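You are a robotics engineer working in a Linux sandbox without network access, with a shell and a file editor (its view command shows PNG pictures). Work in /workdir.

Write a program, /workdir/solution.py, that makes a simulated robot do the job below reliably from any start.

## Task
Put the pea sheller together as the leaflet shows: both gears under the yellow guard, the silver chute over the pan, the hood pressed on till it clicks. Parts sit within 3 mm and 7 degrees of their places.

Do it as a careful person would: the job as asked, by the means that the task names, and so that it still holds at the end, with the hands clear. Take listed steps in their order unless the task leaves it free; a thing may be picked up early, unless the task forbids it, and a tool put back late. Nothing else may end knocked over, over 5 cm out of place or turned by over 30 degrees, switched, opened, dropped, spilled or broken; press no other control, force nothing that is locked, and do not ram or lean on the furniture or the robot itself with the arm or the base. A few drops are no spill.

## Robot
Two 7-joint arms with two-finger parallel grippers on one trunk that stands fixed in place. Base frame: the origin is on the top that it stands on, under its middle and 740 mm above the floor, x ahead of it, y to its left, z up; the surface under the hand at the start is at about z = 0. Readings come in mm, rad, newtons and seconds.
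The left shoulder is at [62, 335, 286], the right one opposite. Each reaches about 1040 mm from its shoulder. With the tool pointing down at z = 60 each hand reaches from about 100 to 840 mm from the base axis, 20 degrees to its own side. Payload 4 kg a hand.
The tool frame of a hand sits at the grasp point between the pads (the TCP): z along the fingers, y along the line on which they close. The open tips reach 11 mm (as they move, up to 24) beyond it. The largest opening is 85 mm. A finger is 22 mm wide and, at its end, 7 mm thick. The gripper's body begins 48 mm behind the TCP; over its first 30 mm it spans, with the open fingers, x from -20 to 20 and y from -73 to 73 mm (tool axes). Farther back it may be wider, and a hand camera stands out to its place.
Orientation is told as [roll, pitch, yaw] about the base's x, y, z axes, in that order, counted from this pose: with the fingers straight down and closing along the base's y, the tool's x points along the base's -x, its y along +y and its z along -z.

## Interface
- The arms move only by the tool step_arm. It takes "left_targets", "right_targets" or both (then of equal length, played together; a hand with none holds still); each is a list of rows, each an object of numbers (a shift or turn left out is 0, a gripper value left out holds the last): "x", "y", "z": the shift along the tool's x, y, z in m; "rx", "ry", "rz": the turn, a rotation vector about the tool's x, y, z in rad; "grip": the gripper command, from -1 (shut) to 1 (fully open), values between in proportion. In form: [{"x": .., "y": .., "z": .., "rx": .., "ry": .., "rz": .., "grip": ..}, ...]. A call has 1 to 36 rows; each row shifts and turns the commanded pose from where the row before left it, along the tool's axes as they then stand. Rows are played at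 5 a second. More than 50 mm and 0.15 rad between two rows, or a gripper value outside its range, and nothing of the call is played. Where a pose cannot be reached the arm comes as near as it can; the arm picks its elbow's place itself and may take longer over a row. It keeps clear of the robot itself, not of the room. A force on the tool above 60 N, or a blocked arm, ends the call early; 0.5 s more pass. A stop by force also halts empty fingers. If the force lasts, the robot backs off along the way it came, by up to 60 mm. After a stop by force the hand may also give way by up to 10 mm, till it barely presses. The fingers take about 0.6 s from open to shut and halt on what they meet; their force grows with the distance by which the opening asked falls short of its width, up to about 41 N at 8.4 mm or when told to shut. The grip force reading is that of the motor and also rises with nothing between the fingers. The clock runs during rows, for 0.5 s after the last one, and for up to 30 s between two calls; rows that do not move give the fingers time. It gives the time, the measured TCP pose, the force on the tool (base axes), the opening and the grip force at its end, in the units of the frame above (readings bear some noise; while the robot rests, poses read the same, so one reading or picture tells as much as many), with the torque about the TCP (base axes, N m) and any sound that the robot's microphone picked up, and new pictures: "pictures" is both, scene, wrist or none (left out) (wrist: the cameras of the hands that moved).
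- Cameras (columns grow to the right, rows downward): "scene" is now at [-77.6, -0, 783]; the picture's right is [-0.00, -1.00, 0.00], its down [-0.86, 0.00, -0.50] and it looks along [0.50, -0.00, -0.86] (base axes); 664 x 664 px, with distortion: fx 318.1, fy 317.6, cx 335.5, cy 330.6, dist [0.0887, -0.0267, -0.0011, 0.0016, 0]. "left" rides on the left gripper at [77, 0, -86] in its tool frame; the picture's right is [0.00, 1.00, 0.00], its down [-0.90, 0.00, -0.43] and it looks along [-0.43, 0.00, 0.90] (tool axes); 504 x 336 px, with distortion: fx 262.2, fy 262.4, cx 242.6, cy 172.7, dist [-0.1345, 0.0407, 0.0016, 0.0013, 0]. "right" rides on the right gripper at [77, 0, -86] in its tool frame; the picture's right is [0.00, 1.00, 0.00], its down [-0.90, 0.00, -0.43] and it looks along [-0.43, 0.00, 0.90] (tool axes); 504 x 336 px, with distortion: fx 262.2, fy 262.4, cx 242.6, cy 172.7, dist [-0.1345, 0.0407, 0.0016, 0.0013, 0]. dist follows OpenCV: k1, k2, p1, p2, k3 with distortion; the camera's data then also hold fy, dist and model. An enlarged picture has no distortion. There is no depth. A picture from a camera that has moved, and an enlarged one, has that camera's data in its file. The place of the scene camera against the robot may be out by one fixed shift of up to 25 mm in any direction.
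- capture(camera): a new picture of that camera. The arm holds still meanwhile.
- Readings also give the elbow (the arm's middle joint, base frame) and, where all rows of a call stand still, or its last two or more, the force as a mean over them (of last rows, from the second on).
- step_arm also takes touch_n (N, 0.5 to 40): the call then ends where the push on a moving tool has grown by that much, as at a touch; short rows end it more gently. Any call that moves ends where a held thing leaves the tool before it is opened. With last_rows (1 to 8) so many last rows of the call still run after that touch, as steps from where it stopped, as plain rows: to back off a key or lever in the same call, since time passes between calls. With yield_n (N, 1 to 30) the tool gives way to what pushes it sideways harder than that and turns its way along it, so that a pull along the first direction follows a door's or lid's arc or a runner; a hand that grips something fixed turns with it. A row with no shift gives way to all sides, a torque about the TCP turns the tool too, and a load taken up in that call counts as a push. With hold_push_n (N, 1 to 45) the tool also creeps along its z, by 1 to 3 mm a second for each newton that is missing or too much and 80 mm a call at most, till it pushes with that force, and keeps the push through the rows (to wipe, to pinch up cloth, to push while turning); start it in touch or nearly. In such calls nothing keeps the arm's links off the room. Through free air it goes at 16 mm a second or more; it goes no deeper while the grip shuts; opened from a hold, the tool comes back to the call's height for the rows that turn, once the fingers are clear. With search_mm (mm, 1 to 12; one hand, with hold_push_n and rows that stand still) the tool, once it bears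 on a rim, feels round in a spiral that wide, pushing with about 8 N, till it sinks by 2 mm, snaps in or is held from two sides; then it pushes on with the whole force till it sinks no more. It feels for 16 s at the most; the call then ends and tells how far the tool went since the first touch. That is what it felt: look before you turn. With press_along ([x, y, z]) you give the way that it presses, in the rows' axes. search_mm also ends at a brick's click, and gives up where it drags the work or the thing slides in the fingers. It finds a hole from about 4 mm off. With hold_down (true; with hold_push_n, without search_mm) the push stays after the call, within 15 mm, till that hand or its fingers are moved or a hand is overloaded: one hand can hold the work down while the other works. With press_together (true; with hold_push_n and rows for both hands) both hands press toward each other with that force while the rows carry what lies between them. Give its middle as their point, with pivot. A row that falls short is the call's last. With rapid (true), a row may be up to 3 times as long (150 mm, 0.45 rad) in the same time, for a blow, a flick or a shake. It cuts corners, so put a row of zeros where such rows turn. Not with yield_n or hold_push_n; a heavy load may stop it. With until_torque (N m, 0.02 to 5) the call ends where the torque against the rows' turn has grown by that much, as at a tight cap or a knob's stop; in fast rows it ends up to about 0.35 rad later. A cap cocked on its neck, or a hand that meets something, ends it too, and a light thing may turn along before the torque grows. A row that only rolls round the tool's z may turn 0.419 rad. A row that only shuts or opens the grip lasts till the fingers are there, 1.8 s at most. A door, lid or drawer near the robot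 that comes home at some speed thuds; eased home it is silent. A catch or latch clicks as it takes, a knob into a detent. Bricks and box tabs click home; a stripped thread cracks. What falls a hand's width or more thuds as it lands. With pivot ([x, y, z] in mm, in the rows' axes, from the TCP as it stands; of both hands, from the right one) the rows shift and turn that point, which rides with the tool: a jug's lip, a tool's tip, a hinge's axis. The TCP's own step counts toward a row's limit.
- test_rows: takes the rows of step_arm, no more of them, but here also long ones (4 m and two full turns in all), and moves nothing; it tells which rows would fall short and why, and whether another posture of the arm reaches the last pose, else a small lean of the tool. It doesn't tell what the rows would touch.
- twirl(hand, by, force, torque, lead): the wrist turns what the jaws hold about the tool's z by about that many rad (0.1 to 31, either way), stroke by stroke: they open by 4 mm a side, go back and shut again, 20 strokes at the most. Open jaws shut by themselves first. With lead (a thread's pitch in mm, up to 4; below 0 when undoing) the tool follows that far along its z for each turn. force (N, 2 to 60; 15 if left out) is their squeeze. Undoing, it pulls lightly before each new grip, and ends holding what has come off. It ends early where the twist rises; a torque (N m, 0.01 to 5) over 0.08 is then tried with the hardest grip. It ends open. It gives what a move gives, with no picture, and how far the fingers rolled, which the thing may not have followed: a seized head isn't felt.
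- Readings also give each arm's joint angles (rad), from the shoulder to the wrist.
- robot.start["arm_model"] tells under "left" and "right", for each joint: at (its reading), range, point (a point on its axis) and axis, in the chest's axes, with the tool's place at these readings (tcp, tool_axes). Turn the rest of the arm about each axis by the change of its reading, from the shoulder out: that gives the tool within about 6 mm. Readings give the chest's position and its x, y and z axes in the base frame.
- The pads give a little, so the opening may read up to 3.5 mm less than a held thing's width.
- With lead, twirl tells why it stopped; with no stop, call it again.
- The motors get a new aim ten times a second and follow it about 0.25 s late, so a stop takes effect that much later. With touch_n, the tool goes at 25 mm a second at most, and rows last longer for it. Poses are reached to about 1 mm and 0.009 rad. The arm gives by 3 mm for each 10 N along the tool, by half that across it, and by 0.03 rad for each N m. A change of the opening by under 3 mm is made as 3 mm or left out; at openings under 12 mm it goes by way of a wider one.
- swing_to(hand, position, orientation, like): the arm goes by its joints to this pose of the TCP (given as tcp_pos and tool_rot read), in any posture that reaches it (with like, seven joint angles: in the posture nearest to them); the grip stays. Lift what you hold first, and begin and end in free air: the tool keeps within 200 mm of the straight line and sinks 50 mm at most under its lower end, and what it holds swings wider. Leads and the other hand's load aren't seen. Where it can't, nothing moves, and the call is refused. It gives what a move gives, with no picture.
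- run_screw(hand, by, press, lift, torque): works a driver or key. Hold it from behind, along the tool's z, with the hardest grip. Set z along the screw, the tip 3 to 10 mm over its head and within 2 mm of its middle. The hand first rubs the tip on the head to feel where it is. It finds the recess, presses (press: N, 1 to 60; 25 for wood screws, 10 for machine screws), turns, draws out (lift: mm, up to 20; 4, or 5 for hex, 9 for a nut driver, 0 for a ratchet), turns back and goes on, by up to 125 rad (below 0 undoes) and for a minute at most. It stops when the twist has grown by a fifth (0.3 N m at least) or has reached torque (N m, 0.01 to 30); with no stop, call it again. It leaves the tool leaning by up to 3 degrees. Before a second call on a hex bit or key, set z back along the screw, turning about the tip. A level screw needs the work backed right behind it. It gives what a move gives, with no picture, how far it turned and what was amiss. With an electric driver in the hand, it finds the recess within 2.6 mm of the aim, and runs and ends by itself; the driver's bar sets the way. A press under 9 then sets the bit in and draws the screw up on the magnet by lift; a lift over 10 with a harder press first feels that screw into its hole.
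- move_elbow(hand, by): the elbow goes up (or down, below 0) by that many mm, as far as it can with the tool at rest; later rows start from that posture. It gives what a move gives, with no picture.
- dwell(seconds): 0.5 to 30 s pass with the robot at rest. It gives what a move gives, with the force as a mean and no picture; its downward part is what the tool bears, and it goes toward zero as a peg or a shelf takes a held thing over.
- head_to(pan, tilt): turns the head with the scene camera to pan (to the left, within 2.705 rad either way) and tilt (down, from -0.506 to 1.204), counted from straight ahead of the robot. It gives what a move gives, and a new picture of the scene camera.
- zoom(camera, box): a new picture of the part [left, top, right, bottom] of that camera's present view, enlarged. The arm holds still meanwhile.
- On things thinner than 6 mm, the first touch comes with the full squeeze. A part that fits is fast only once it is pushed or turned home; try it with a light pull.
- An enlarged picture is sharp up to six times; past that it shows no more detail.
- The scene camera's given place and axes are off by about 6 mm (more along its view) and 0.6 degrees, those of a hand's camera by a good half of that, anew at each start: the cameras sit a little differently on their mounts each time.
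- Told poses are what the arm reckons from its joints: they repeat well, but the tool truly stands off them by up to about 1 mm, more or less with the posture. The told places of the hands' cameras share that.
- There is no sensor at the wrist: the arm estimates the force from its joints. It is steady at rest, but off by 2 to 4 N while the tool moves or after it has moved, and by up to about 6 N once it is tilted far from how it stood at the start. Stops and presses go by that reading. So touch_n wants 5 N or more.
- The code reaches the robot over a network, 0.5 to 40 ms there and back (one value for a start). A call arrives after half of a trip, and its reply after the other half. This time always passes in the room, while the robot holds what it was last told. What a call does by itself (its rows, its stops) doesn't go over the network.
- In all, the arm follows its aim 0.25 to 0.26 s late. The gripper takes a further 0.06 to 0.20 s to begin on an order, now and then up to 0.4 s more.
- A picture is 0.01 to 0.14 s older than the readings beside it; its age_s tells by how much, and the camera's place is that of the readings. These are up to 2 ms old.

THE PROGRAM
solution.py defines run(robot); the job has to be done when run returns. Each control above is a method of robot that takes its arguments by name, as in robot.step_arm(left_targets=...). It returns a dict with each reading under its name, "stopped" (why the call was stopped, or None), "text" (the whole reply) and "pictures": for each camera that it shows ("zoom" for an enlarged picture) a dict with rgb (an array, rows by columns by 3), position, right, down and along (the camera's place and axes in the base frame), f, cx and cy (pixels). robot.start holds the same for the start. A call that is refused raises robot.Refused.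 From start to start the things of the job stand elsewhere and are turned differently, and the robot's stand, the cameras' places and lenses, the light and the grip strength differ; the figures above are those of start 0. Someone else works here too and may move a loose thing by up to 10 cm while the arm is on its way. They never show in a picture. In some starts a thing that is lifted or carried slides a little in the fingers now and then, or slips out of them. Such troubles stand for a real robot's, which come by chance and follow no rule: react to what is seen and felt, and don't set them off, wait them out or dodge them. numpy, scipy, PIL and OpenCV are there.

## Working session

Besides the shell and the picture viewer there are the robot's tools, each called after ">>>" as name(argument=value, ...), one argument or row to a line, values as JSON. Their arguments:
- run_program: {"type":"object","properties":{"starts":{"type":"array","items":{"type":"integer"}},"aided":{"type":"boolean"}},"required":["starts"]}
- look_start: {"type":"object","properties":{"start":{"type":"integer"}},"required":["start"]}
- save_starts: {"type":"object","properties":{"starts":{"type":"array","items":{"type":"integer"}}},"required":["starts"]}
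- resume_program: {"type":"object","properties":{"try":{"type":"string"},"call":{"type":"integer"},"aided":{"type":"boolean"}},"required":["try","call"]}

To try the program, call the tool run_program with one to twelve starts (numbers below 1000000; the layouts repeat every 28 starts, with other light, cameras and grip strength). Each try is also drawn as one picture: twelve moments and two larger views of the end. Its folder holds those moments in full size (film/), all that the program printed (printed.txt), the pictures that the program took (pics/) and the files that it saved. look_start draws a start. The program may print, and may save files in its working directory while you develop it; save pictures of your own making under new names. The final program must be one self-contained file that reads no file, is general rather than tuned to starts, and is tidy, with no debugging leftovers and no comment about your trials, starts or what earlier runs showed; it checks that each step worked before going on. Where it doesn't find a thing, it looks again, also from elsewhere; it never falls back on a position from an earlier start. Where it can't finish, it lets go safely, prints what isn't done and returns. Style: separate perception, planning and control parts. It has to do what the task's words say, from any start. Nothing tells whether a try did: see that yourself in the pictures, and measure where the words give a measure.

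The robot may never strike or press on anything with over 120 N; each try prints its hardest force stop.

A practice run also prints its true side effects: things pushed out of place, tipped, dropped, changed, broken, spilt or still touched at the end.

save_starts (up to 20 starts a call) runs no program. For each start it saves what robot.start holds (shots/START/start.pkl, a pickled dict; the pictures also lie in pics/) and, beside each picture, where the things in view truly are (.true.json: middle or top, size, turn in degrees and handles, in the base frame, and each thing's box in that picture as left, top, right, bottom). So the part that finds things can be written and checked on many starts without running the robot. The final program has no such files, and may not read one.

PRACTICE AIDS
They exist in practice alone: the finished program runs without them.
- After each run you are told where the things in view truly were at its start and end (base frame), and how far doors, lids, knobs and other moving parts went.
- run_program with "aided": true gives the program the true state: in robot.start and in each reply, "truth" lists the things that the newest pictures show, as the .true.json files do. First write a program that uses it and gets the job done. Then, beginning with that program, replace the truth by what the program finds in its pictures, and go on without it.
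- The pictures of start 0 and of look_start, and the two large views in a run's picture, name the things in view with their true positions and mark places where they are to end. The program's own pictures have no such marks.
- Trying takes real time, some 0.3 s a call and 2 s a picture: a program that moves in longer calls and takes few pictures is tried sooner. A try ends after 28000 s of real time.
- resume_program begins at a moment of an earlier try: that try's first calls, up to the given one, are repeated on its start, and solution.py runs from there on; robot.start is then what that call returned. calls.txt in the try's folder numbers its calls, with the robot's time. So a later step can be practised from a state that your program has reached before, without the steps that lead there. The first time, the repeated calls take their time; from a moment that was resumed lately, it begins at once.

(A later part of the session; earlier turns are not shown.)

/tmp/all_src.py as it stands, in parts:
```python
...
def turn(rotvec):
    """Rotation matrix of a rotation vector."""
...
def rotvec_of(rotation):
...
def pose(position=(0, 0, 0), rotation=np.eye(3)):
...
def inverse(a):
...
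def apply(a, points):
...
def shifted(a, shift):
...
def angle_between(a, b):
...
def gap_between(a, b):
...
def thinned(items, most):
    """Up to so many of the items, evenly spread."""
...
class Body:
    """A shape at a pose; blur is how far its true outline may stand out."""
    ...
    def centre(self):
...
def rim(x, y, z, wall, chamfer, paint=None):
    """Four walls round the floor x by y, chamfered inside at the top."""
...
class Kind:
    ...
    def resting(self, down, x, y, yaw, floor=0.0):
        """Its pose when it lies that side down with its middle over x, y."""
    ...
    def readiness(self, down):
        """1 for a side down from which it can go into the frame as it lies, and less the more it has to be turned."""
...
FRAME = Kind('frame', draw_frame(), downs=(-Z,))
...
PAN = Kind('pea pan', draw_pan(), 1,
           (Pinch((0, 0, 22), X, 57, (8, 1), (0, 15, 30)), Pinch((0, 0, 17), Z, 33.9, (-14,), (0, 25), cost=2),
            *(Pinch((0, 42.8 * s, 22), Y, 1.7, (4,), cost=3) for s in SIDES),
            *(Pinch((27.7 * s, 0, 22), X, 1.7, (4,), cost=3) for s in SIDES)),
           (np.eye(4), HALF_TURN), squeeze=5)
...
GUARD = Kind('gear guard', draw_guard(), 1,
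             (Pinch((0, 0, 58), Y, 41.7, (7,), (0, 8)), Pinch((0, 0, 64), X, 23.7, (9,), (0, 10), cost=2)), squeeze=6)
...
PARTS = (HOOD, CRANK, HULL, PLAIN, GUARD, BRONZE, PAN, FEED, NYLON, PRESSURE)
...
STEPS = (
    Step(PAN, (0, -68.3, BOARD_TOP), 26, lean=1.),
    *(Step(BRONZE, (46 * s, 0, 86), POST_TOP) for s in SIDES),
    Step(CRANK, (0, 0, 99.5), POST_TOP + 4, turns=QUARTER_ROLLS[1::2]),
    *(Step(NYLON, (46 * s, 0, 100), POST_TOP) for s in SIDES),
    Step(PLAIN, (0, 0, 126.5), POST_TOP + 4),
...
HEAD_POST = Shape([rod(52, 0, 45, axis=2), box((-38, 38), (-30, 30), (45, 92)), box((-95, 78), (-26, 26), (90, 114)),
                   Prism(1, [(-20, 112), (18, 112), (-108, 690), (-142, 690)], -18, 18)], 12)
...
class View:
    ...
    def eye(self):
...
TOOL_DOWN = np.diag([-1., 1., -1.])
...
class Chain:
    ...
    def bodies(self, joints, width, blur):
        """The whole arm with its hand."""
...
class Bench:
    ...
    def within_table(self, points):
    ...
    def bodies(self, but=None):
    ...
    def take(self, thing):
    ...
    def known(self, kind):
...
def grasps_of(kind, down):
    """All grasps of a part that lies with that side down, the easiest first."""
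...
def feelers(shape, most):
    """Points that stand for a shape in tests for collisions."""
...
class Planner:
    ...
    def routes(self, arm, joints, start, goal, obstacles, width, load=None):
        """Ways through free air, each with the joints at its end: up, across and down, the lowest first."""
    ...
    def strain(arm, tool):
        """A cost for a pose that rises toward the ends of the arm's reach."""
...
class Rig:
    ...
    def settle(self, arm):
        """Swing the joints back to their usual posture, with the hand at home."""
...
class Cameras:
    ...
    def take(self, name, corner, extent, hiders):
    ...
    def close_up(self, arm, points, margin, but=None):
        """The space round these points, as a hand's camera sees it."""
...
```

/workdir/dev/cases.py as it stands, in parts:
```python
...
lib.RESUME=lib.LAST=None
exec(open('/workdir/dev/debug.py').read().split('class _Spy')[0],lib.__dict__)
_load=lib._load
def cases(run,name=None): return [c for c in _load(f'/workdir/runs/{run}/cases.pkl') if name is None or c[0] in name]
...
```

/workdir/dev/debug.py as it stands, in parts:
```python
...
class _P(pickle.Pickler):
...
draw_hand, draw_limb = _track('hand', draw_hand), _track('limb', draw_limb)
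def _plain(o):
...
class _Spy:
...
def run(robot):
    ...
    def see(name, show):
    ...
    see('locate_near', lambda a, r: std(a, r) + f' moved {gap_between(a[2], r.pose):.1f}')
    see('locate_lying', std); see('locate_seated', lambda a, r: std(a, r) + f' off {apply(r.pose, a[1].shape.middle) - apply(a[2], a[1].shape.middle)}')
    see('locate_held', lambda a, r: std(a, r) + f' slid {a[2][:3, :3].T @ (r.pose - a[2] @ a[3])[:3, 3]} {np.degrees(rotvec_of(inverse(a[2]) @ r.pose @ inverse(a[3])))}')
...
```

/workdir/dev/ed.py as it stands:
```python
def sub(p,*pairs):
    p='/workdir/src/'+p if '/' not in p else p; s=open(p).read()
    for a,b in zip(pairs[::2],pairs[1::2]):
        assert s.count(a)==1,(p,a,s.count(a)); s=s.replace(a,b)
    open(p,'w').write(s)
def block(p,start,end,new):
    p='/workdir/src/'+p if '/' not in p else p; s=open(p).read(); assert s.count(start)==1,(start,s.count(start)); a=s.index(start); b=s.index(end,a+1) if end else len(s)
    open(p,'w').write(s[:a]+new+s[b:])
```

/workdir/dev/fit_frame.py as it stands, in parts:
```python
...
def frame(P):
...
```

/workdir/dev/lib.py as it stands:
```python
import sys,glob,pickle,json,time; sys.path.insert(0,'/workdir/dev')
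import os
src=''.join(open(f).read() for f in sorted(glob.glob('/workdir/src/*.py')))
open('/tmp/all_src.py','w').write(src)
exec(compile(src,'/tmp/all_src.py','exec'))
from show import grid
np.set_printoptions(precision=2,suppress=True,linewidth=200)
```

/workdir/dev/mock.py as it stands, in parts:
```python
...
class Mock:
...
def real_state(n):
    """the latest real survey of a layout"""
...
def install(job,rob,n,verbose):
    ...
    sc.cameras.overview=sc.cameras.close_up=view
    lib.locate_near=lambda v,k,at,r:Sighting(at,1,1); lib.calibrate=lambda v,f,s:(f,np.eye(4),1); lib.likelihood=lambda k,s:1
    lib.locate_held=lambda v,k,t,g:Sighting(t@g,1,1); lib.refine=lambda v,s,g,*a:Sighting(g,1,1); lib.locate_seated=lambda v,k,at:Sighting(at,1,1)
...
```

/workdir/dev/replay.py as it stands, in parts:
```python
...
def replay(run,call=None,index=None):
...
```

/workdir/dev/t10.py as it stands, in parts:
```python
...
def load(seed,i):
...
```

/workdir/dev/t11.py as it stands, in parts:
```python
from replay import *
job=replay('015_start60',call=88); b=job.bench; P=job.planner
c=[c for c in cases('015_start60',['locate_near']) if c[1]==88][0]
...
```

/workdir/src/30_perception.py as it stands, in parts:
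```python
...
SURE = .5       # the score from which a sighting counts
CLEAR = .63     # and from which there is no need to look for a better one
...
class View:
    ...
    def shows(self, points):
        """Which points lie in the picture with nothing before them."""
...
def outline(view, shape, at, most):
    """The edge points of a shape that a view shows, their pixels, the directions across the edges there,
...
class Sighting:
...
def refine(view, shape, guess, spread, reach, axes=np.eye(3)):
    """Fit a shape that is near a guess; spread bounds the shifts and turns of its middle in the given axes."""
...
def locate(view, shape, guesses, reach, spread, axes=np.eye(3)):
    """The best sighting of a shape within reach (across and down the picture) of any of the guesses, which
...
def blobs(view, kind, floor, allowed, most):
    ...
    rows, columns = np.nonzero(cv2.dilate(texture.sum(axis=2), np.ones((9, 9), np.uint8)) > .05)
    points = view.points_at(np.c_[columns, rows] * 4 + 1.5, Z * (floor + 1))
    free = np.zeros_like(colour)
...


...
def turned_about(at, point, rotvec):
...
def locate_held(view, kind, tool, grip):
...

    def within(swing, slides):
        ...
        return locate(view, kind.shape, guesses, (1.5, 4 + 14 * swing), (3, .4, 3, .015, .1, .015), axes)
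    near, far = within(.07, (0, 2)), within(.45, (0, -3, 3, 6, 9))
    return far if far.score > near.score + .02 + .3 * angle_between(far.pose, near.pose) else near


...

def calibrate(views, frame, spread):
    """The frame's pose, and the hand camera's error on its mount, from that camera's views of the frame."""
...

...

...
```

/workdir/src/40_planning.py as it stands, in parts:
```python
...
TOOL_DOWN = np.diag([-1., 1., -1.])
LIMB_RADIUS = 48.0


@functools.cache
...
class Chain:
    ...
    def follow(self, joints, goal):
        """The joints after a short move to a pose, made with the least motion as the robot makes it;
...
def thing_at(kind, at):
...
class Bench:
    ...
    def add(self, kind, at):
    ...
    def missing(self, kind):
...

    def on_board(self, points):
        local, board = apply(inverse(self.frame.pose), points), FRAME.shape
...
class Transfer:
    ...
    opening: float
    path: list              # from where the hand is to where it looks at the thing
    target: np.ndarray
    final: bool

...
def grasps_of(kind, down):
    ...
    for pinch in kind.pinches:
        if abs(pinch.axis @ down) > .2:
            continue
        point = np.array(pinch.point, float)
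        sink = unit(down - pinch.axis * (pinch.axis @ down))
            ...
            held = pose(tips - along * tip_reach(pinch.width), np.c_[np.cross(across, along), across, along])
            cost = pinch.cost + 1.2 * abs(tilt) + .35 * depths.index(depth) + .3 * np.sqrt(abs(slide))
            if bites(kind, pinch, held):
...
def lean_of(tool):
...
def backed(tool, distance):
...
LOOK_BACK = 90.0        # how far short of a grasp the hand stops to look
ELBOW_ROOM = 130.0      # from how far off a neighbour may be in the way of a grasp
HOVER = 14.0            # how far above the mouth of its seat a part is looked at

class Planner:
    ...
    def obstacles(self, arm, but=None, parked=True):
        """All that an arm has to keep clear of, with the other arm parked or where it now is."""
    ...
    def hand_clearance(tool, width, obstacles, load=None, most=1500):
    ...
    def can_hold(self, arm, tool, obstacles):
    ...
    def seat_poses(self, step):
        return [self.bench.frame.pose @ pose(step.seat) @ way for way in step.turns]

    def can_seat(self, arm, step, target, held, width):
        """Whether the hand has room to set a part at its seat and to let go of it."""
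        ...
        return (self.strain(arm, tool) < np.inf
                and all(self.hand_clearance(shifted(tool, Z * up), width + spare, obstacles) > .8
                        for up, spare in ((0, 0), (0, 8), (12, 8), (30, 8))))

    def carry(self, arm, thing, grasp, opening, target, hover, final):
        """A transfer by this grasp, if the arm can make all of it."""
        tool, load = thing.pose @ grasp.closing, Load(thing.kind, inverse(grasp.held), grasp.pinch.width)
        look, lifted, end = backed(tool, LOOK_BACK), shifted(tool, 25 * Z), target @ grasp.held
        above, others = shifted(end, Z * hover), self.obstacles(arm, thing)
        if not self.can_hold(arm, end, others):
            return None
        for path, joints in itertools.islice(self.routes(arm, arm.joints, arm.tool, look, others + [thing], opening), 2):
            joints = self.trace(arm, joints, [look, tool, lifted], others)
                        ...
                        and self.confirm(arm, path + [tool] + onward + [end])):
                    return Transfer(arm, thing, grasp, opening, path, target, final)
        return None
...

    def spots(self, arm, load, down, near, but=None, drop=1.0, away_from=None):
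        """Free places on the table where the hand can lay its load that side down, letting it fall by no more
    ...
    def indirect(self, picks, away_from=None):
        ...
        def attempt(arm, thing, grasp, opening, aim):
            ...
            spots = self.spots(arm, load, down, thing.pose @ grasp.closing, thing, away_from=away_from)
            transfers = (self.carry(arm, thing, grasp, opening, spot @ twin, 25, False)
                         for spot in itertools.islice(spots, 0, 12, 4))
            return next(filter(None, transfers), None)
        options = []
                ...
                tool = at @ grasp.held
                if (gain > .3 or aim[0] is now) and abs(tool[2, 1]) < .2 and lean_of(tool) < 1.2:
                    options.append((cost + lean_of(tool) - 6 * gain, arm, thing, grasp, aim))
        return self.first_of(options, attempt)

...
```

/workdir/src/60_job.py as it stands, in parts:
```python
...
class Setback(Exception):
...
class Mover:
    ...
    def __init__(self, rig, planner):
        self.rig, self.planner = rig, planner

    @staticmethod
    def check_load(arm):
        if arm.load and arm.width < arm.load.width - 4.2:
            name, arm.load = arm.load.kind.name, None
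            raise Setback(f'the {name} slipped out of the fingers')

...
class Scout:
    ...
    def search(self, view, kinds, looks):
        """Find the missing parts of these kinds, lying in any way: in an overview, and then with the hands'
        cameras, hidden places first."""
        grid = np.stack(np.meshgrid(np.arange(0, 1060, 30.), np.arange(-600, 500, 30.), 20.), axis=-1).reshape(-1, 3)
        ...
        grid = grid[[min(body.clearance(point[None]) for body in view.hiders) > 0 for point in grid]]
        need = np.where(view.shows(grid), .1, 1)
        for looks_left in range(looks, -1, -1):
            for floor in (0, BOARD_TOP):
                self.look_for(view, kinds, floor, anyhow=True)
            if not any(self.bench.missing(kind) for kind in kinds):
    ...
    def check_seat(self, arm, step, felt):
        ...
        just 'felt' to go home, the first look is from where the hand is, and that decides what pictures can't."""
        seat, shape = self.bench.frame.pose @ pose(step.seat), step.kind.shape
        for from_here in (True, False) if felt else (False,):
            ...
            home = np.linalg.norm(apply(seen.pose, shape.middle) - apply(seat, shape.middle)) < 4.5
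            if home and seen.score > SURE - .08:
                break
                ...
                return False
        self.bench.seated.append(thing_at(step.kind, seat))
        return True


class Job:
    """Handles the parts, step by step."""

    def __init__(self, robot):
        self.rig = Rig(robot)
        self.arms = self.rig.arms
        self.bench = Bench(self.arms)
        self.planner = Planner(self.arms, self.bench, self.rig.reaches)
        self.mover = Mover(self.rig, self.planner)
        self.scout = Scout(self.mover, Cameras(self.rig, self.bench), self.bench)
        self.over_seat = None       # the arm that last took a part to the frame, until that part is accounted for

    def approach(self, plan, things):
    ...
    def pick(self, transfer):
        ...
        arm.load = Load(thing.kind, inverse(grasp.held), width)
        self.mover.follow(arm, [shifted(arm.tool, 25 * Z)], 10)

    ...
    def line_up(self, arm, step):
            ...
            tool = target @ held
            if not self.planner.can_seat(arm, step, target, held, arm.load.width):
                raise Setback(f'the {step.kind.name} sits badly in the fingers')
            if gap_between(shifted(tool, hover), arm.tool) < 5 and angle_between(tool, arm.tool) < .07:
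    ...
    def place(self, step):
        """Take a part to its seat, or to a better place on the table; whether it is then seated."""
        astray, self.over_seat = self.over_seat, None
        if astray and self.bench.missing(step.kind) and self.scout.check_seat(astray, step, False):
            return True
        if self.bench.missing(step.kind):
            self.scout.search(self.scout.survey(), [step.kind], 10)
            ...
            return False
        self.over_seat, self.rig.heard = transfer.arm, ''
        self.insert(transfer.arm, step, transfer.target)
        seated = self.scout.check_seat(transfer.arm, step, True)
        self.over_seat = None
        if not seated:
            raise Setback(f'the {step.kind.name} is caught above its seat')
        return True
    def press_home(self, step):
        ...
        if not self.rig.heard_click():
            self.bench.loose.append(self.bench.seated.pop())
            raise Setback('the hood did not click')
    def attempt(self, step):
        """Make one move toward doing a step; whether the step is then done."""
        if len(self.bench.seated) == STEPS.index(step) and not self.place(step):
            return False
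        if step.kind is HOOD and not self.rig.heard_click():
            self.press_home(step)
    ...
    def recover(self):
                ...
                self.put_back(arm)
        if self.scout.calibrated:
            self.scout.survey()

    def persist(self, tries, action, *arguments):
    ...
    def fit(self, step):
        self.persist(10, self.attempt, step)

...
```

```bash
cd /workdir && python - <<'E'
import sys; sys.path.insert(0,'dev')
from ed import *
sub('30_perception.py',
'''    near, far = within(.07, (0, 2)), within(.45, (0, -3, 3, 6, 9))
    return far if far.score > near.score + .02 + .3 * angle_between(far.pose, near.pose) else near
''','''    still = refine(view, kind.shape, tool @ grip, (3, .4, 3, .015, .03, .015), 2, axes)
    near, far = within(.07, (0, 2)), within(.45, (0, -3, 3, 6, 9))
    return max(near, far, still, key=lambda seen: seen.score - .02 * (seen is not near)
               - .3 * min(angle_between(seen.pose, alike) for alike in alikes))
''',
"Z * (floor + 1))","Z * (floor + 3))")
sub('40_planning.py',
'''    def on_board(self, points):''','''    def seat(self, step):
        return self.frame.pose @ pose(step.seat)

    def sitter(self, step):
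        """The thing in a step's seat, or None."""
        return next((thing for thing in self.seated if gap_between(thing.pose, self.seat(step)) < 1), None)

    def on_board(self, points):''',
"return [self.bench.frame.pose @ pose(step.seat) @ way for way in step.turns]","return [self.bench.seat(step) @ way for way in step.turns]",
'''    path: list              # from where the hand is to where it looks at the thing
''','''    path: list              # from where the hand is to where it looks at the thing
    lift: list              # the shifts by which it is raised from where it lies
''',
"def can_seat(self, arm, step, target, held, width):","def can_seat(self, arm, step, target, held, width, margin=1.9):",
"width + spare, obstacles) > .8","width + spare, obstacles) > margin",
'''    def carry(self, arm, thing, grasp, opening, target, hover, final):''',
'''    def lift(self, tool, load, obstacles):
        """Shifts that raise a load clear: straight up or, from under an overhang, sideways first; or None."""
        def clearance(shift):
            return self.hand_clearance(shifted(tool, shift), load.width, obstacles, load, 300)
        least = min(1, clearance(5 * Z)) - 1
        for reach, angle in [(0, 0), *itertools.product((15, 35), np.arange(8) * np.pi / 4)]:
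            aside = turn(Z * angle) @ (reach, 0, 5)
            if all(clearance(aside + Z * rise) > least + reach / 15 for rise in (0, 20, 40, 65, 90)):
                return [5 * Z, aside] * bool(reach) + [aside + 20 * Z]
        return None

    def carry(self, arm, thing, grasp, opening, target, hover, final):''',
'''        look, lifted, end = backed(tool, LOOK_BACK), shifted(tool, 25 * Z), target @ grasp.held
        above, others = shifted(end, Z * hover), self.obstacles(arm, thing)
        if not self.can_hold(arm, end, others):
            return None
''','''        end, others = target @ grasp.held, self.obstacles(arm, thing)
        lift = self.can_hold(arm, end, others) and self.lift(tool, load, others)
        if not lift:
            return None
        look, lifted, above = backed(tool, LOOK_BACK), shifted(tool, lift[-1]), shifted(end, Z * hover)
''',
"opening, path, target, final)","opening, path, lift, target, final)",
"but=None, drop=1.0, away_from=None","but=None, drop=FALL, away_from=None",
"HOVER = 14.0 ","FALL = 3.5              # how far above the table a part may be let go where the fingers can't get lower\nHOVER = 14.0 ",
'''            transfers = (self.carry(arm, thing, grasp, opening, spot @ twin, 25, False)
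                         for spot in itertools.islice(spots, 0, 12, 4))
''','''            spots = (spot @ twin for spot in spots)
            spots = (at for at in spots if gap_between(at, thing.pose) > 40 or angle_between(at, thing.pose) > .5)
            transfers = (self.carry(arm, thing, grasp, opening, at, 25, False)
                         for at in itertools.islice(spots, 0, 12, 4))
''',
'''                    options.append((cost + lean_of(tool) - 6 * gain, arm, thing, grasp, aim))
''','''                    fall = max(0, 2 - apply(tool, draw_hand(round(grasp.pinch.width)).verts)[:, 2].min())
                    options += [(cost + lean_of(tool) + .3 * fall - 6 * gain, arm, thing, grasp, aim)] * int(fall < FALL)
''')
sub('60_job.py',
'''        self.rig, self.planner = rig, planner

    @staticmethod
    def check_load(arm):
        if arm.load and arm.width < arm.load.width - 4.2:
            name, arm.load = arm.load.kind.name, None
''','''        self.rig, self.planner = rig, planner
        self.fall = None        # where a part was last lost from the fingers

    def check_load(self, arm):
        if arm.load and arm.width < arm.load.width - 4.2:
            name, arm.load, self.fall = arm.load.kind.name, None, arm.tool[:3, 3]
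''',
'''        need = np.where(view.shows(grid), .1, 1)
''','''        need = np.where(view.shows(grid), .1, 1)
        if self.mover.fall is not None:
            need *= .05 + np.exp(-np.sum((grid - self.mover.fall)[:, :2] ** 2, axis=1) / 220 ** 2)
''',
"cameras, hidden places first.","cameras, first at hidden places and where one fell.",
"seat, shape = self.bench.frame.pose @ pose(step.seat), step.kind.shape","seat, shape = self.bench.seat(step), step.kind.shape",
"if home and seen.score > SURE - .08:","if home and seen.score > (SURE - .08 if felt else CLEAR - .03):",
'''        self.bench.seated.append(thing_at(step.kind, seat))
        return True
''','''        self.bench.seated.append(thing_at(step.kind, seat))
        return True

    def check_still_seated(self, arm, step):
        """Look whether a part that only stands in a low rim has been knocked out of it."""
        thing = self.bench.sitter(step)
        self.face(arm, apply(thing.pose, thinned(thing.shape.points, 150)), but=thing)
        view = self.cameras.close_up(arm, apply(thing.pose, thing.shape.verts), 35, but=thing)
        seen = locate_knocked(view, thing.kind, thing.pose)
        askew = gap_between(seen.pose, thing.pose) > 3 or angle_between(seen.pose, thing.pose) > .06
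        if askew and seen.score > CLEAR:
            self.bench.add(thing.kind, seen.pose)
        if askew and seen.score > CLEAR or seen.score < SURE - .1 and seen.shown > .4:
            self.bench.seated.remove(thing)
''',
"        self.mover.follow(arm, [shifted(arm.tool, 25 * Z)], 10)","        self.mover.follow(arm, [shifted(arm.tool, shift) for shift in transfer.lift], 10)",
"held, arm.load.width):\n                raise Setback(f'the {step.kind.name} sits","held, arm.load.width, 0):\n                raise Setback(f'the {step.kind.name} sits",
'''        astray, self.over_seat = self.over_seat, None
        if astray and self.bench.missing(step.kind) and self.scout.check_seat(astray, step, False):
            return True
''','''        carrier = self.carriers.get(step)
        if carrier and self.bench.missing(step.kind) and self.scout.check_seat(carrier, step, False):
            return True
''',
'''        self.over_seat, self.rig.heard = transfer.arm, ''
        self.insert(transfer.arm, step, transfer.target)
        seated = self.scout.check_seat(transfer.arm, step, True)
        self.over_seat = None
        if not seated:
''','''        self.rig.heard = ''
        self.mover.go(transfer.arm, shifted(transfer.target @ inverse(transfer.arm.load.grip), step.hover * Z))
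        self.insert(transfer.arm, step)
        if not self.scout.check_seat(transfer.arm, step, True):
''',
"        self.over_seat = None       # the arm that last took a part to the frame, until that part is accounted for\n",
"        self.carriers = {}      # for each step, the arm that last set out for its seat\n",
)
sub('60_job.py',
'''        self.rig.heard = ''
        self.mover.go(transfer.arm, shifted(transfer.target @ inverse(transfer.arm.load.grip), step.hover * Z))
        self.insert(transfer.arm, step)
''','''        self.carriers[step], self.rig.heard = transfer.arm, ''
        self.insert(transfer.arm, step, transfer.target)
''',
'''        """Make one move toward doing a step; whether the step is then done."""
        if len(self.bench.seated) == STEPS.index(step) and not self.place(step):
            return False
''','''        """Make one move toward doing a step, or an earlier one that has come undone; whether all these are done."""
        undone = [other for other in STEPS[:STEPS.index(step) + 1] if not self.bench.sitter(other)]
        if undone and not (self.place(undone[0]) and len(undone) == 1):
            return False
''',
'''        if self.scout.calibrated:
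            self.scout.survey()
''','''        if self.mover.fall is not None and self.mover.fall is not self.checked_fall:
            self.checked_fall, arm = self.mover.fall, min(self.arms, key=lambda arm: arm.at_home)
            for step in STEPS:
                thing = self.bench.sitter(step)
                if thing and step.kind in (PAN, GUARD) and np.linalg.norm((thing.centre - self.mover.fall)[:2]) < 220:
                    self.scout.check_still_seated(arm, step)
        if self.scout.calibrated:
            self.scout.survey()
''',
"set out for its seat\n","set out for its seat\n        self.checked_fall = None\n",
"self.persist(10, self.attempt, step)","self.persist(12, self.attempt, step)",
"self.bench.loose.append(self.bench.seated.pop())","self.bench.unseat(step, self.bench.seat(step))",
'''        if askew and seen.score > CLEAR:
            self.bench.add(thing.kind, seen.pose)
        if askew and seen.score > CLEAR or seen.score < SURE - .1 and seen.shown > .4:
            self.bench.seated.remove(thing)
''','''        if askew and seen.score > CLEAR:
            self.bench.unseat(step, seen.pose)
        elif seen.score < SURE - .1 and seen.shown > .4:
            self.bench.seated.remove(thing)
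''')
sub('40_planning.py',
'''    def on_board(self, points):''','''    def unseat(self, step, at):
        self.seated.remove(self.sitter(step))
        self.add(step.kind, at)

    def on_board(self, points):''')
sub('30_perception.py',
'''def calibrate(views''','''def locate_knocked(view, kind, seat):
    """Look for a part at its seat or, if it isn't plainly there, riding up on the seat's rim."""
    home, middle = refine(view, kind.shape, seat, (1, 1, 1, .02, .02, .02), 2), apply(seat, kind.shape.middle)
    tilts = itertools.product((-.2, -.1, 0, .1, .2), repeat=3)
    guesses = [shifted(turned_about(seat, middle, tilt), 4 * Z) for tilt in tilts]
    knocked = locate(view, kind.shape, guesses, 15, (5, 5, 4, .1, .1, .1))
    return knocked if knocked.score > home.score + .08 else home


def calibrate(views''')
sub('dev/debug.py',"see('locate_lying', std);","see('locate_lying', std); see('locate_knocked', std);")
E
cd dev; (python rerun.py locate_held '01[45]*' > /tmp/r.txt 2>&1 &) ; python t11.py | tail -1 | cut -c1-300; python - <<'E'
from cases import *
run='015_start68'
# the knocked pan, as later hand pictures show it
for c in cases(run,['locate_held','locate_seated']):
    v=c[2][0]; fr=[h for h in v.hiders if h.shape is FRAME.shape]; pan=[h for h in v.hiders if h.shape is PAN.shape]
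    if not pan or c[1]<75: continue
    v.hiders.remove(pan[0])
    if outline(v,PAN.shape,pan[0].pose,300)[3]>.35:
        t0=time.time(); s=locate_knocked(v,PAN,pan[0].pose); print(c[1],'%.2f shown %.2f'%(s.score,s.shown),apply(s.pose,PAN.shape.centre),np.degrees(rotvec_of(inverse(pan[0].pose)@s.pose)),'%.1fs'%(time.time()-t0))
E
sleep 100; cat /tmp/r.txt
```

```text
  -> True 2.3s l can_hold False:16; l can_hold True:14; l carry False:12; l opening_for False:16; l opening_for True:2; l spots True:4; r can_hold False:12; r can_hold True:20; r carry False:12; r carry True:1; r m0 ok:4; r m15 ok:2; r m2 ok:2; r opening_for False:16; r opening_for True:3; r spots T
86 0.89 shown 0.38 [491.47 -99.53  39.57] [-4.01 -5.38 -0.52] 1.0s
105 0.76 shown 0.34 [489.89 -97.38  34.28] [-1.21 -1.63  0.55] 1.0s
138 0.58 shown 0.84 [493.04 -99.99  39.97] [-5.   -1.24 -3.55] 0.9s
143 0.66 shown 0.88 [491.16 -96.87  39.99] [ 1.37 -5.03 -0.05] 1.0s
156 0.84 shown 0.46 [492.33 -96.69  37.61] [ 4.71 -3.1   0.89] 1.0s
212 0.63 shown 0.74 [ 494.4  -100.28   36.15] [ -6.32 -13.46  -1.26] 1.8s
217 0.68 shown 0.82 [492.04 -97.5   38.13] [ 0.41 -5.8  -0.07] 1.8s
246 0.82 shown 0.34 [491.19 -96.69  38.58] [12.42 -8.4   0.44] 1.1s
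263 0.86 shown 0.42 [493.89 -95.16  38.4 ] [13.11 -8.8   0.2 ] 1.0s
301 0.69 shown 0.92 [491.93 -97.33  40.78] [ 8.91 -6.22  0.17] 1.0s
306 0.43 shown 0.51 [ 499.9  -110.78   33.06] [ 2.84 -8.07  2.37] 1.2s
```

```bash
cd /workdir && sed -i 's/if askew and seen.score > CLEAR:/if askew and seen.score > SURE + .05:/' src/60_job.py; sleep 60; cat /tmp/r.txt; cat > dev/odd.py <<'E'
"""each kind in each of its odd poses, at random places of the real layouts: can the mock job seat it?"""
from mock import *
from stress import make
for seed in eval(sys.argv[1]):
    rng=np.random.default_rng(seed); out=[]; lib.print=lambda *a:out.append(' '.join(map(str,a)))
    n=seed%28; rob=Mock(n,real_state(n)[1]); j=Job(rob); install(j,rob,n,False); j.prepare(); b=j.bench; res=[]
    fixed=[Body(HEAD_POST,np.eye(4))]+[a.foot for a in j.arms]
    for i,step in enumerate(STEPS):
        t=b.known(step.kind)[0]; odd=[k for k,d in enumerate(t.kind.downs) if t.kind.readiness(d)<.99]
        twins=b.known(step.kind)[1:]
        if odd and STEPS[i-1].kind is not step.kind:
            k=odd[(seed//2+i)%len(odd)]
            for _ in range(200):
                c=t.centre[:2]+rng.normal(size=2)*50; at=t.kind.resting(t.kind.downs[k],*c,rng.random()*6.3); pts=apply(at,feelers(t.shape,600)); me=Body(t.shape,at)
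                if b.within_table(c[None])[0]>-25 and all(o.clearance(pts)>3 and me.clearance(apply(o.pose,feelers(o.shape,300)))>3 for o in b.bodies(t)+fixed) and not b.on_board(me.centre): t.pose=at; b._outlines={}; break
            for x in twins: x.kind=Kind('x',x.shape,downs=(-Z,)); x.was=step.kind
            b.missing=lambda k:0; t1=time.process_time(); j.log.clear(); at=t.pose; state=lib._plain((0,b.frame,[x for x in b.loose if x not in twins],b.seated,np.array(b.ground)))
            try: j.persist(7,j.attempt,step); ok=True
            except Stuck as e: ok=False
            for x in twins: x.kind=x.was
            if not ok or len(j.log)>4: res.append(f"\n   {'ok' if ok else 'FAIL'} {step.kind.name} d{k} {apply(at,t.shape.centre).round()} {' '.join(x[6:] for x in j.log)} {out[-1][9:60] if out else ''}")
            else: res.append(f'{step.kind.name[:3]}{k}:{len(j.log)}'+(f'({time.process_time()-t1:.0f}s)' if time.process_time()-t1>25 else ''))
            out.clear()
            if ok: continue
            f=open(f'/tmp/stress_{seed}_{i}.state','wb'); lib._P(f).dump(state); f.close()
            for a in j.arms: a.load=None; j.rig.settle(a)
            t=([x for x in b.known(step.kind) if x not in twins]+[None])[0]
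        if t: b.take(t)
        b.seated.append(thing_at(step.kind,b.seat(step)))
    print(seed,*sorted(res,key=lambda s:s[0]=='\n'),flush=True)
E
cat > dev/odd.sh <<'E'
export OMP_NUM_THREADS=1 OPENBLAS_NUM_THREADS=1; cd /workdir/dev; rm -f /tmp/stress_*
(python odd.py "list($1)[0::2]" > /tmp/a.txt 2>&1 & python odd.py "list($1)[1::2]" > /tmp/b.txt 2>&1; wait); cat /tmp/a.txt /tmp/b.txt
E
cd dev; python - <<'E'
from lib import *
for k in PARTS: print(k.name,[(i,d.round(2),round(k.readiness(d),2),len(grasps_of(k,tuple(d)))) for i,d in enumerate(k.downs)])
E
```

```text
hood [(0, array([-0., -0., -1.]), np.float64(1.0), 494), (1, array([0.  , 0.55, 0.83]), np.float64(-0.83), 26), (2, array([0., 1., 0.]), np.float64(0.0), 26), (3, array([-0., -0.,  1.]), np.float64(-1.0), 494)]
crank roller [(0, array([-0.  , -1.  , -0.08]), 1.0, 494), (1, array([ 0.  ,  1.  , -0.08]), 1.0, 494)]
hull chute [(0, array([-0., -0., -1.]), np.float64(1.0), 200), (1, array([0.  , 0.35, 0.94]), np.float64(-0.94), 156), (2, array([ 0.,  1., -0.]), np.float64(0.0), 156), (3, array([-0.93,  0.38, -0.  ]), np.float64(-0.5), 0), (4, array([ 0., -1., -0.]), np.float64(0.0), 156), (5, array([ 0.93,  0.38, -0.  ]), np.float64(-0.5), 0)]
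plain roller [(0, array([-0., -0., -1.]), np.float64(1.0), 806)]
gear guard [(0, array([-0., -0., -1.]), np.float64(1.0), 156), (1, array([-0., -1., -0.]), np.float64(0.0), 78), (2, array([ 1., -0., -0.]), np.float64(0.0), 78), (3, array([-1., -0.,  0.]), np.float64(0.0), 78), (4, array([-0.,  1.,  0.]), np.float64(0.0), 78), (5, array([0., 0., 1.]), np.float64(-1.0), 154)]
bronze bearing [(0, array([-0., -0., -1.]), np.float64(1.0), 484), (1, array([0., 1., 0.]), np.float64(0.0), 390), (2, array([-1.,  0.,  0.]), np.float64(0.0), 260), (3, array([-0., -0.,  1.]), np.float64(-1.0), 484)]
pea pan [(0, array([-0., -0., -1.]), np.float64(1.0), 364), (1, array([-1.,  0.,  0.]), np.float64(0.0), 130), (2, array([-0., -1., -0.]), np.float64(0.0), 360), (3, array([0., 0., 1.]), np.float64(-1.0), 364)]
feed chute [(0, array([-0., -0., -1.]), np.float64(1.0), 208), (1, array([-0.85, -0.47, -0.23]), np.float64(-0.27), 0), (2, array([ 0.85, -0.47, -0.23]), np.float64(-0.27), 0), (3, array([0.  , 0.17, 0.99]), np.float64(-0.99), 208), (4, array([-0.  , -0.89, -0.46]), np.float64(0.46), 156), (5, array([0.  , 0.93, 0.37]), np.float64(-0.37), 156)]
nylon bearing [(0, array([-0., -0., -1.]), np.float64(1.0), 618), (1, array([-0.,  1., -0.]), np.float64(0.0), 390), (2, array([ 1., -0.,  0.]), np.float64(0.0), 156)]
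pressure block [(0, array([-0., -0., -1.]), np.float64(1.0), 614), (1, array([-0.,  1., -0.]), np.float64(0.0), 390), (2, array([-0.,  0.,  1.]), np.float64(-1.0), 614), (3, array([ 1., -0.,  0.]), np.float64(0.0), 260)]
```

```bash
cd /workdir && python - <<'E'
import sys; sys.path.insert(0,'dev')
from ed import *
sub('40_planning.py',
'''        if abs(pinch.axis @ down) > .2:
            continue
''','''        cant = abs(pinch.axis @ down)
        if cant > MOST_CANT:
            continue
''',
"cost = pinch.cost + 1.2 * abs(tilt) + .35","cost = pinch.cost + 2 * cant + 1.2 * abs(tilt) + .35",
"abs(tool[2, 1]) < .2 and","abs(tool[2, 1]) < MOST_CANT and",
"LIMB_RADIUS = 48.0\n","LIMB_RADIUS = 48.0\nMOST_CANT = .5          # the sine of how far from level the line may be on which the jaws close\n")
E
sleep 120; cat /tmp/r.txt; pgrep -af rerun
```

```text
   start10 329 hood 0.73 (was 0.73) [-2.92 -1.08 -2.18] tilt 1.1/0 shown 0.67
   start23 109 crank roller 0.46 (was 0.45) [ 0.39 -0.08  0.22] tilt 85.6/87 shown 0.60
   start62 360 hood 0.82 (was 0.82) [ 2.81 -0.38 -2.27] tilt 1.5/0 shown 0.69
locate_held pea pan 22 score [0.73 0.81 0.84] xy [0.96 1.66] z [-0.33  0.11  0.56] tilt [0.42 0.61]
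locate_held bronze bearing 61 score [0.78 0.86 0.89] xy [0.83 1.51] z [-0.1   0.48  0.9 ] tilt [0.26 0.62]
locate_held crank roller 27 score [0.46 0.69 0.74] xy [0.81 1.33] z [-0.52  0.2   0.95] tilt [0. 0.]
locate_held nylon bearing 35 score [0.82 0.85 0.87] xy [0.88 1.54] z [-0.56 -0.05  0.48] tilt [0.45 0.71]
locate_held plain roller 21 score [0.76 0.78 0.8 ] xy [0.8  1.35] z [-0.25  0.59  1.17] tilt [0. 0.]
locate_held pressure block 34 score [0.78 0.82 0.86] xy [0.84 1.73] z [-0.94 -0.31  0.47] tilt [0.24 0.81]
locate_held hull chute 14 score [0.82 0.84 0.89] xy [0.61 1.13] z [-0.1   0.57  1.05] tilt [0.61 0.91]
locate_held feed chute 13 score [0.73 0.77 0.79] xy [0.67 1.35] z [0.18 0.59 1.08] tilt [0.49 1.15]
locate_held gear guard 20 score [0.66 0.89 0.92] xy [0.7 1.1] z [-0.77 -0.07  0.82] tilt [0.37 0.92]
locate_held hood 16 score [0.64 0.68 0.73] xy [1.73 2.81] z [-2.22 -1.49 -0.5 ] tilt [0.92 1.62]
218.51671934127808
```

```bash
cd /workdir && time timeout 570 sh dev/odd.sh "range(0,12)"; cat /tmp/a.txt /tmp/b.txt | wc -l
```

```text
Traceback (most recent call last):
  File "/workdir/dev/odd.py", line 18, in <module>
    try: j.persist(7,j.attempt,step); ok=True
         ~~~~~~~~~^^^^^^^^^^^^^^^^^^
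  File "/tmp/all_src.py", line 2305, in persist
    if action(*arguments):
       ~~~~~~^^^^^^^^^^^^
  File "/tmp/all_src.py", line 2278, in attempt
    if undone and not (self.place(undone[0]) and len(undone) == 1):
                       ~~~~~~~~~~^^^^^^^^^^^
  File "/tmp/all_src.py", line 2244, in place
    transfer = self.next_move(step)
  File "/tmp/all_src.py", line 2133, in next_move
    transfer = self.approach(plan, things)
  File "/tmp/all_src.py", line 2123, in approach
    self.scout.look_closely(arm, transfer.thing)
    ~~~~~~~~~~~~~~~~~~~~~~~^^^^^^^^^^^^^^^^^^^^^
  File "/tmp/all_src.py", line 2015, in look_closely
    other = locate_lying(view, kind, thing.centre, 24, kind.downs, BOARD_TOP * self.bench.on_board(thing.centre))
  File "/tmp/all_src.py", line 854, in locate_lying
    middle = view.points_at(view.pixels(point), apply(kind.resting(down, 0, 0, 0, floor), kind.shape.middle))
             ^^^^^^^^^^^^^^
AttributeError: 'V' object has no attribute 'points_at'
Traceback (most recent call last):
  File "/workdir/dev/odd.py", line 18, in <module>
    try: j.persist(7,j.attempt,step); ok=True
         ~~~~~~~~~^^^^^^^^^^^^^^^^^^
  File "/tmp/all_src.py", line 2305, in persist
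    if action(*arguments):
       ~~~~~~^^^^^^^^^^^^
  File "/tmp/all_src.py", line 2278, in attempt
    if undone and not (self.place(undone[0]) and len(undone) == 1):
                       ~~~~~~~~~~^^^^^^^^^^^
  File "/tmp/all_src.py", line 2244, in place
    transfer = self.next_move(step)
  File "/tmp/all_src.py", line 2133, in next_move
    transfer = self.approach(plan, things)
  File "/tmp/all_src.py", line 2123, in approach
    self.scout.look_closely(arm, transfer.thing)
    ~~~~~~~~~~~~~~~~~~~~~~~^^^^^^^^^^^^^^^^^^^^^
  File "/tmp/all_src.py", line 2015, in look_closely
    other = locate_lying(view, kind, thing.centre, 24, kind.downs, BOARD_TOP * self.bench.on_board(thing.centre))
  File "/tmp/all_src.py", line 854, in locate_lying
    middle = view.points_at(view.pixels(point), apply(kind.resting(down, 0, 0, 0, floor), kind.shape.middle))
             ^^^^^^^^^^^^^^
AttributeError: 'V' object has no attribute 'points_at'
46
real	0m2.850s
user	0m4.905s
sys	0m0.220s
```

```bash
cd /workdir && sed -i 's/; lib.likelihood=lambda k,s:1/; lib.likelihood=lambda k,s:s.score; lib.locate_lying=lambda *a:Sighting(np.eye(4))/' dev/mock.py && time timeout 570 sh dev/odd.sh "range(0,12)" || cat /tmp/a.txt /tmp/b.txt
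```

```text
1 nyl1:4(35s) pre2:4 gea2:2 
   FAIL pea pan d1 [323. 192.  28.] l0*p1 l0*p1 l0*p1 l0*p1 l0*p1 l0*p1 l0*p1  
   FAIL bronze bearing d2 [105.   1.   9.] l11*p1 l0*p1 r0*p1 r0*p1 r0*p1 r0*p1 r0*p1  
   FAIL hull chute d5 [ 57. 130.  38.] l22*p1 l22*p1 l22*p1 l22*p1 l22*p1 l22*p1 l22*p1  
   FAIL feed chute d1 [  22. -188.   37.]  there is no way to take the feed chute. 
   FAIL hood d1 [ 711. -116.   14.]  there is no way to take the hood.
3 pea2:2 nyl2:2 hul1:3 fee2:2 gea3:2 
   FAIL bronze bearing d3 [176.  -3.   7.] r44* r0* r0* r0* r0* r0* r0*  
   FAIL pressure block d3 [ 438. -231.    9.] r0*p1 r0*p1 r0*p1 r0*p1 r0*p1 r0*p1 r0*p1  
   FAIL hood d2 [926.  77.  26.]  there is no way to take the hood.
5 bro1:2 nyl1:3 pre1:2 fee3:3 gea4:2 
   FAIL pea pan d3 [ 479. -332.   17.] r22* r0* r0* r0* r0* r0* r0*  
   FAIL hull chute d2 [ 86. 173.  31.] r11* r11* r11* r11* r11* r11* r11*  
   FAIL hood d3 [890. -62.  16.] 33*p2 0*p2 0*p2 0*p2 0*p2 0*p2 0*p2 
real	9m30.011s
user	0m0.013s
sys	0m0.005s
```

```bash
pkill -f odd.py; cd /workdir/dev && cat > t12.py <<'E'
from replay import *
job=replay('015_start60',index=0); b=job.bench; P=job.planner
for t in list(b.loose):
    if t.kind in PARTS: b.take(t)
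for a in job.arms: job.rig.settle(a)
arm=job.arms[1]; obs=P.obstacles(arm); print(arm.chain.limits.T, arm.chain.wrist, arm.chain.span)
for lean in (-33,-44,33,44,57,68):
  print('lean',lean,'(+ camera up); columns: pointing direction from the shoulder line 0,30..330')
  row=[]
  for xy in ((250,-100),(330,-200),(450,-260),(600,-230),(250,100),(680,-60)):
    s=''; toward=np.arctan2(*(np.array(xy)-arm.chain.shoulder[:2])[::-1])
    for yaw in np.arange(12)*np.pi/6:
        R=TOOL_DOWN@turn(Y*np.radians(lean)); R=R if R[0,2]>0 else turn(Z*np.pi)@R
        if (R[2,0]>0)!=(lean>0): R=R@turn(Z*np.pi)
        R=turn(Z*(toward+yaw))@R; tool=pose(np.r_[xy,13]-R[:,2]*22,R)
        s+='.' if P.strain(arm,tool)>.6 else 'x' if not P.can_hold(arm,tool,[]) else 'o' if not P.can_hold(arm,tool,obs) else '#' if next(P.routes(arm,arm.joints,arm.tool,shifted(tool,25*Z),obs,29),None) else 'r'
    row.append(s)
  print('  ',*row)
E
python t12.py
```

```text
[[-3.05 -2.2  -3.05  0.03 -3.05 -2.04 -3.05]
 [ 3.05  2.2   3.05  2.53  3.05  2.04  3.05]] [  -0.11   -0.17 -309.5 ] 735.2759558152416
lean -33 (+ camera up); columns: pointing direction from the shoulder line 0,30..330
   ...#######.. ...####o##.. ..#x#######. x##x#...#### x########### orr.......oo
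lean -44 (+ camera up); columns: pointing direction from the shoulder line 0,30..330
   ..##oo####o. ..x####o###. ..xxx###oo#. xrxx.....oo# .##o##.#o#o# xrr.......oo
lean 33 (+ camera up); columns: pointing direction from the shoulder line 0,30..330
   ...####rro.. ...xx#ro##.. ..xxxx#####. #xxxx...#### ######r#ooo# o##.......oo
lean 44 (+ camera up); columns: pointing direction from the shoulder line 0,30..330
   ..xxoo#roxx. ..xxx#rorro. ..xxxxr#oor. #xxx.....oo# .r#o##.#oxxo o#x.......oo
lean 57 (+ camera up); columns: pointing direction from the shoulder line 0,30..330
   ..xx#ooroxx. ..xxx#oorox. ..xxxxx#oor. rxxx.....oo# .roo#...oxxx #xx.......oo
lean 68 (+ camera up); columns: pointing direction from the shoulder line 0,30..330
   ..xx#ooroxx. ..xxx#oooox. ..xxx...ooo. rxxx.....oo# .rxo.....xxx rxx.......oo
```

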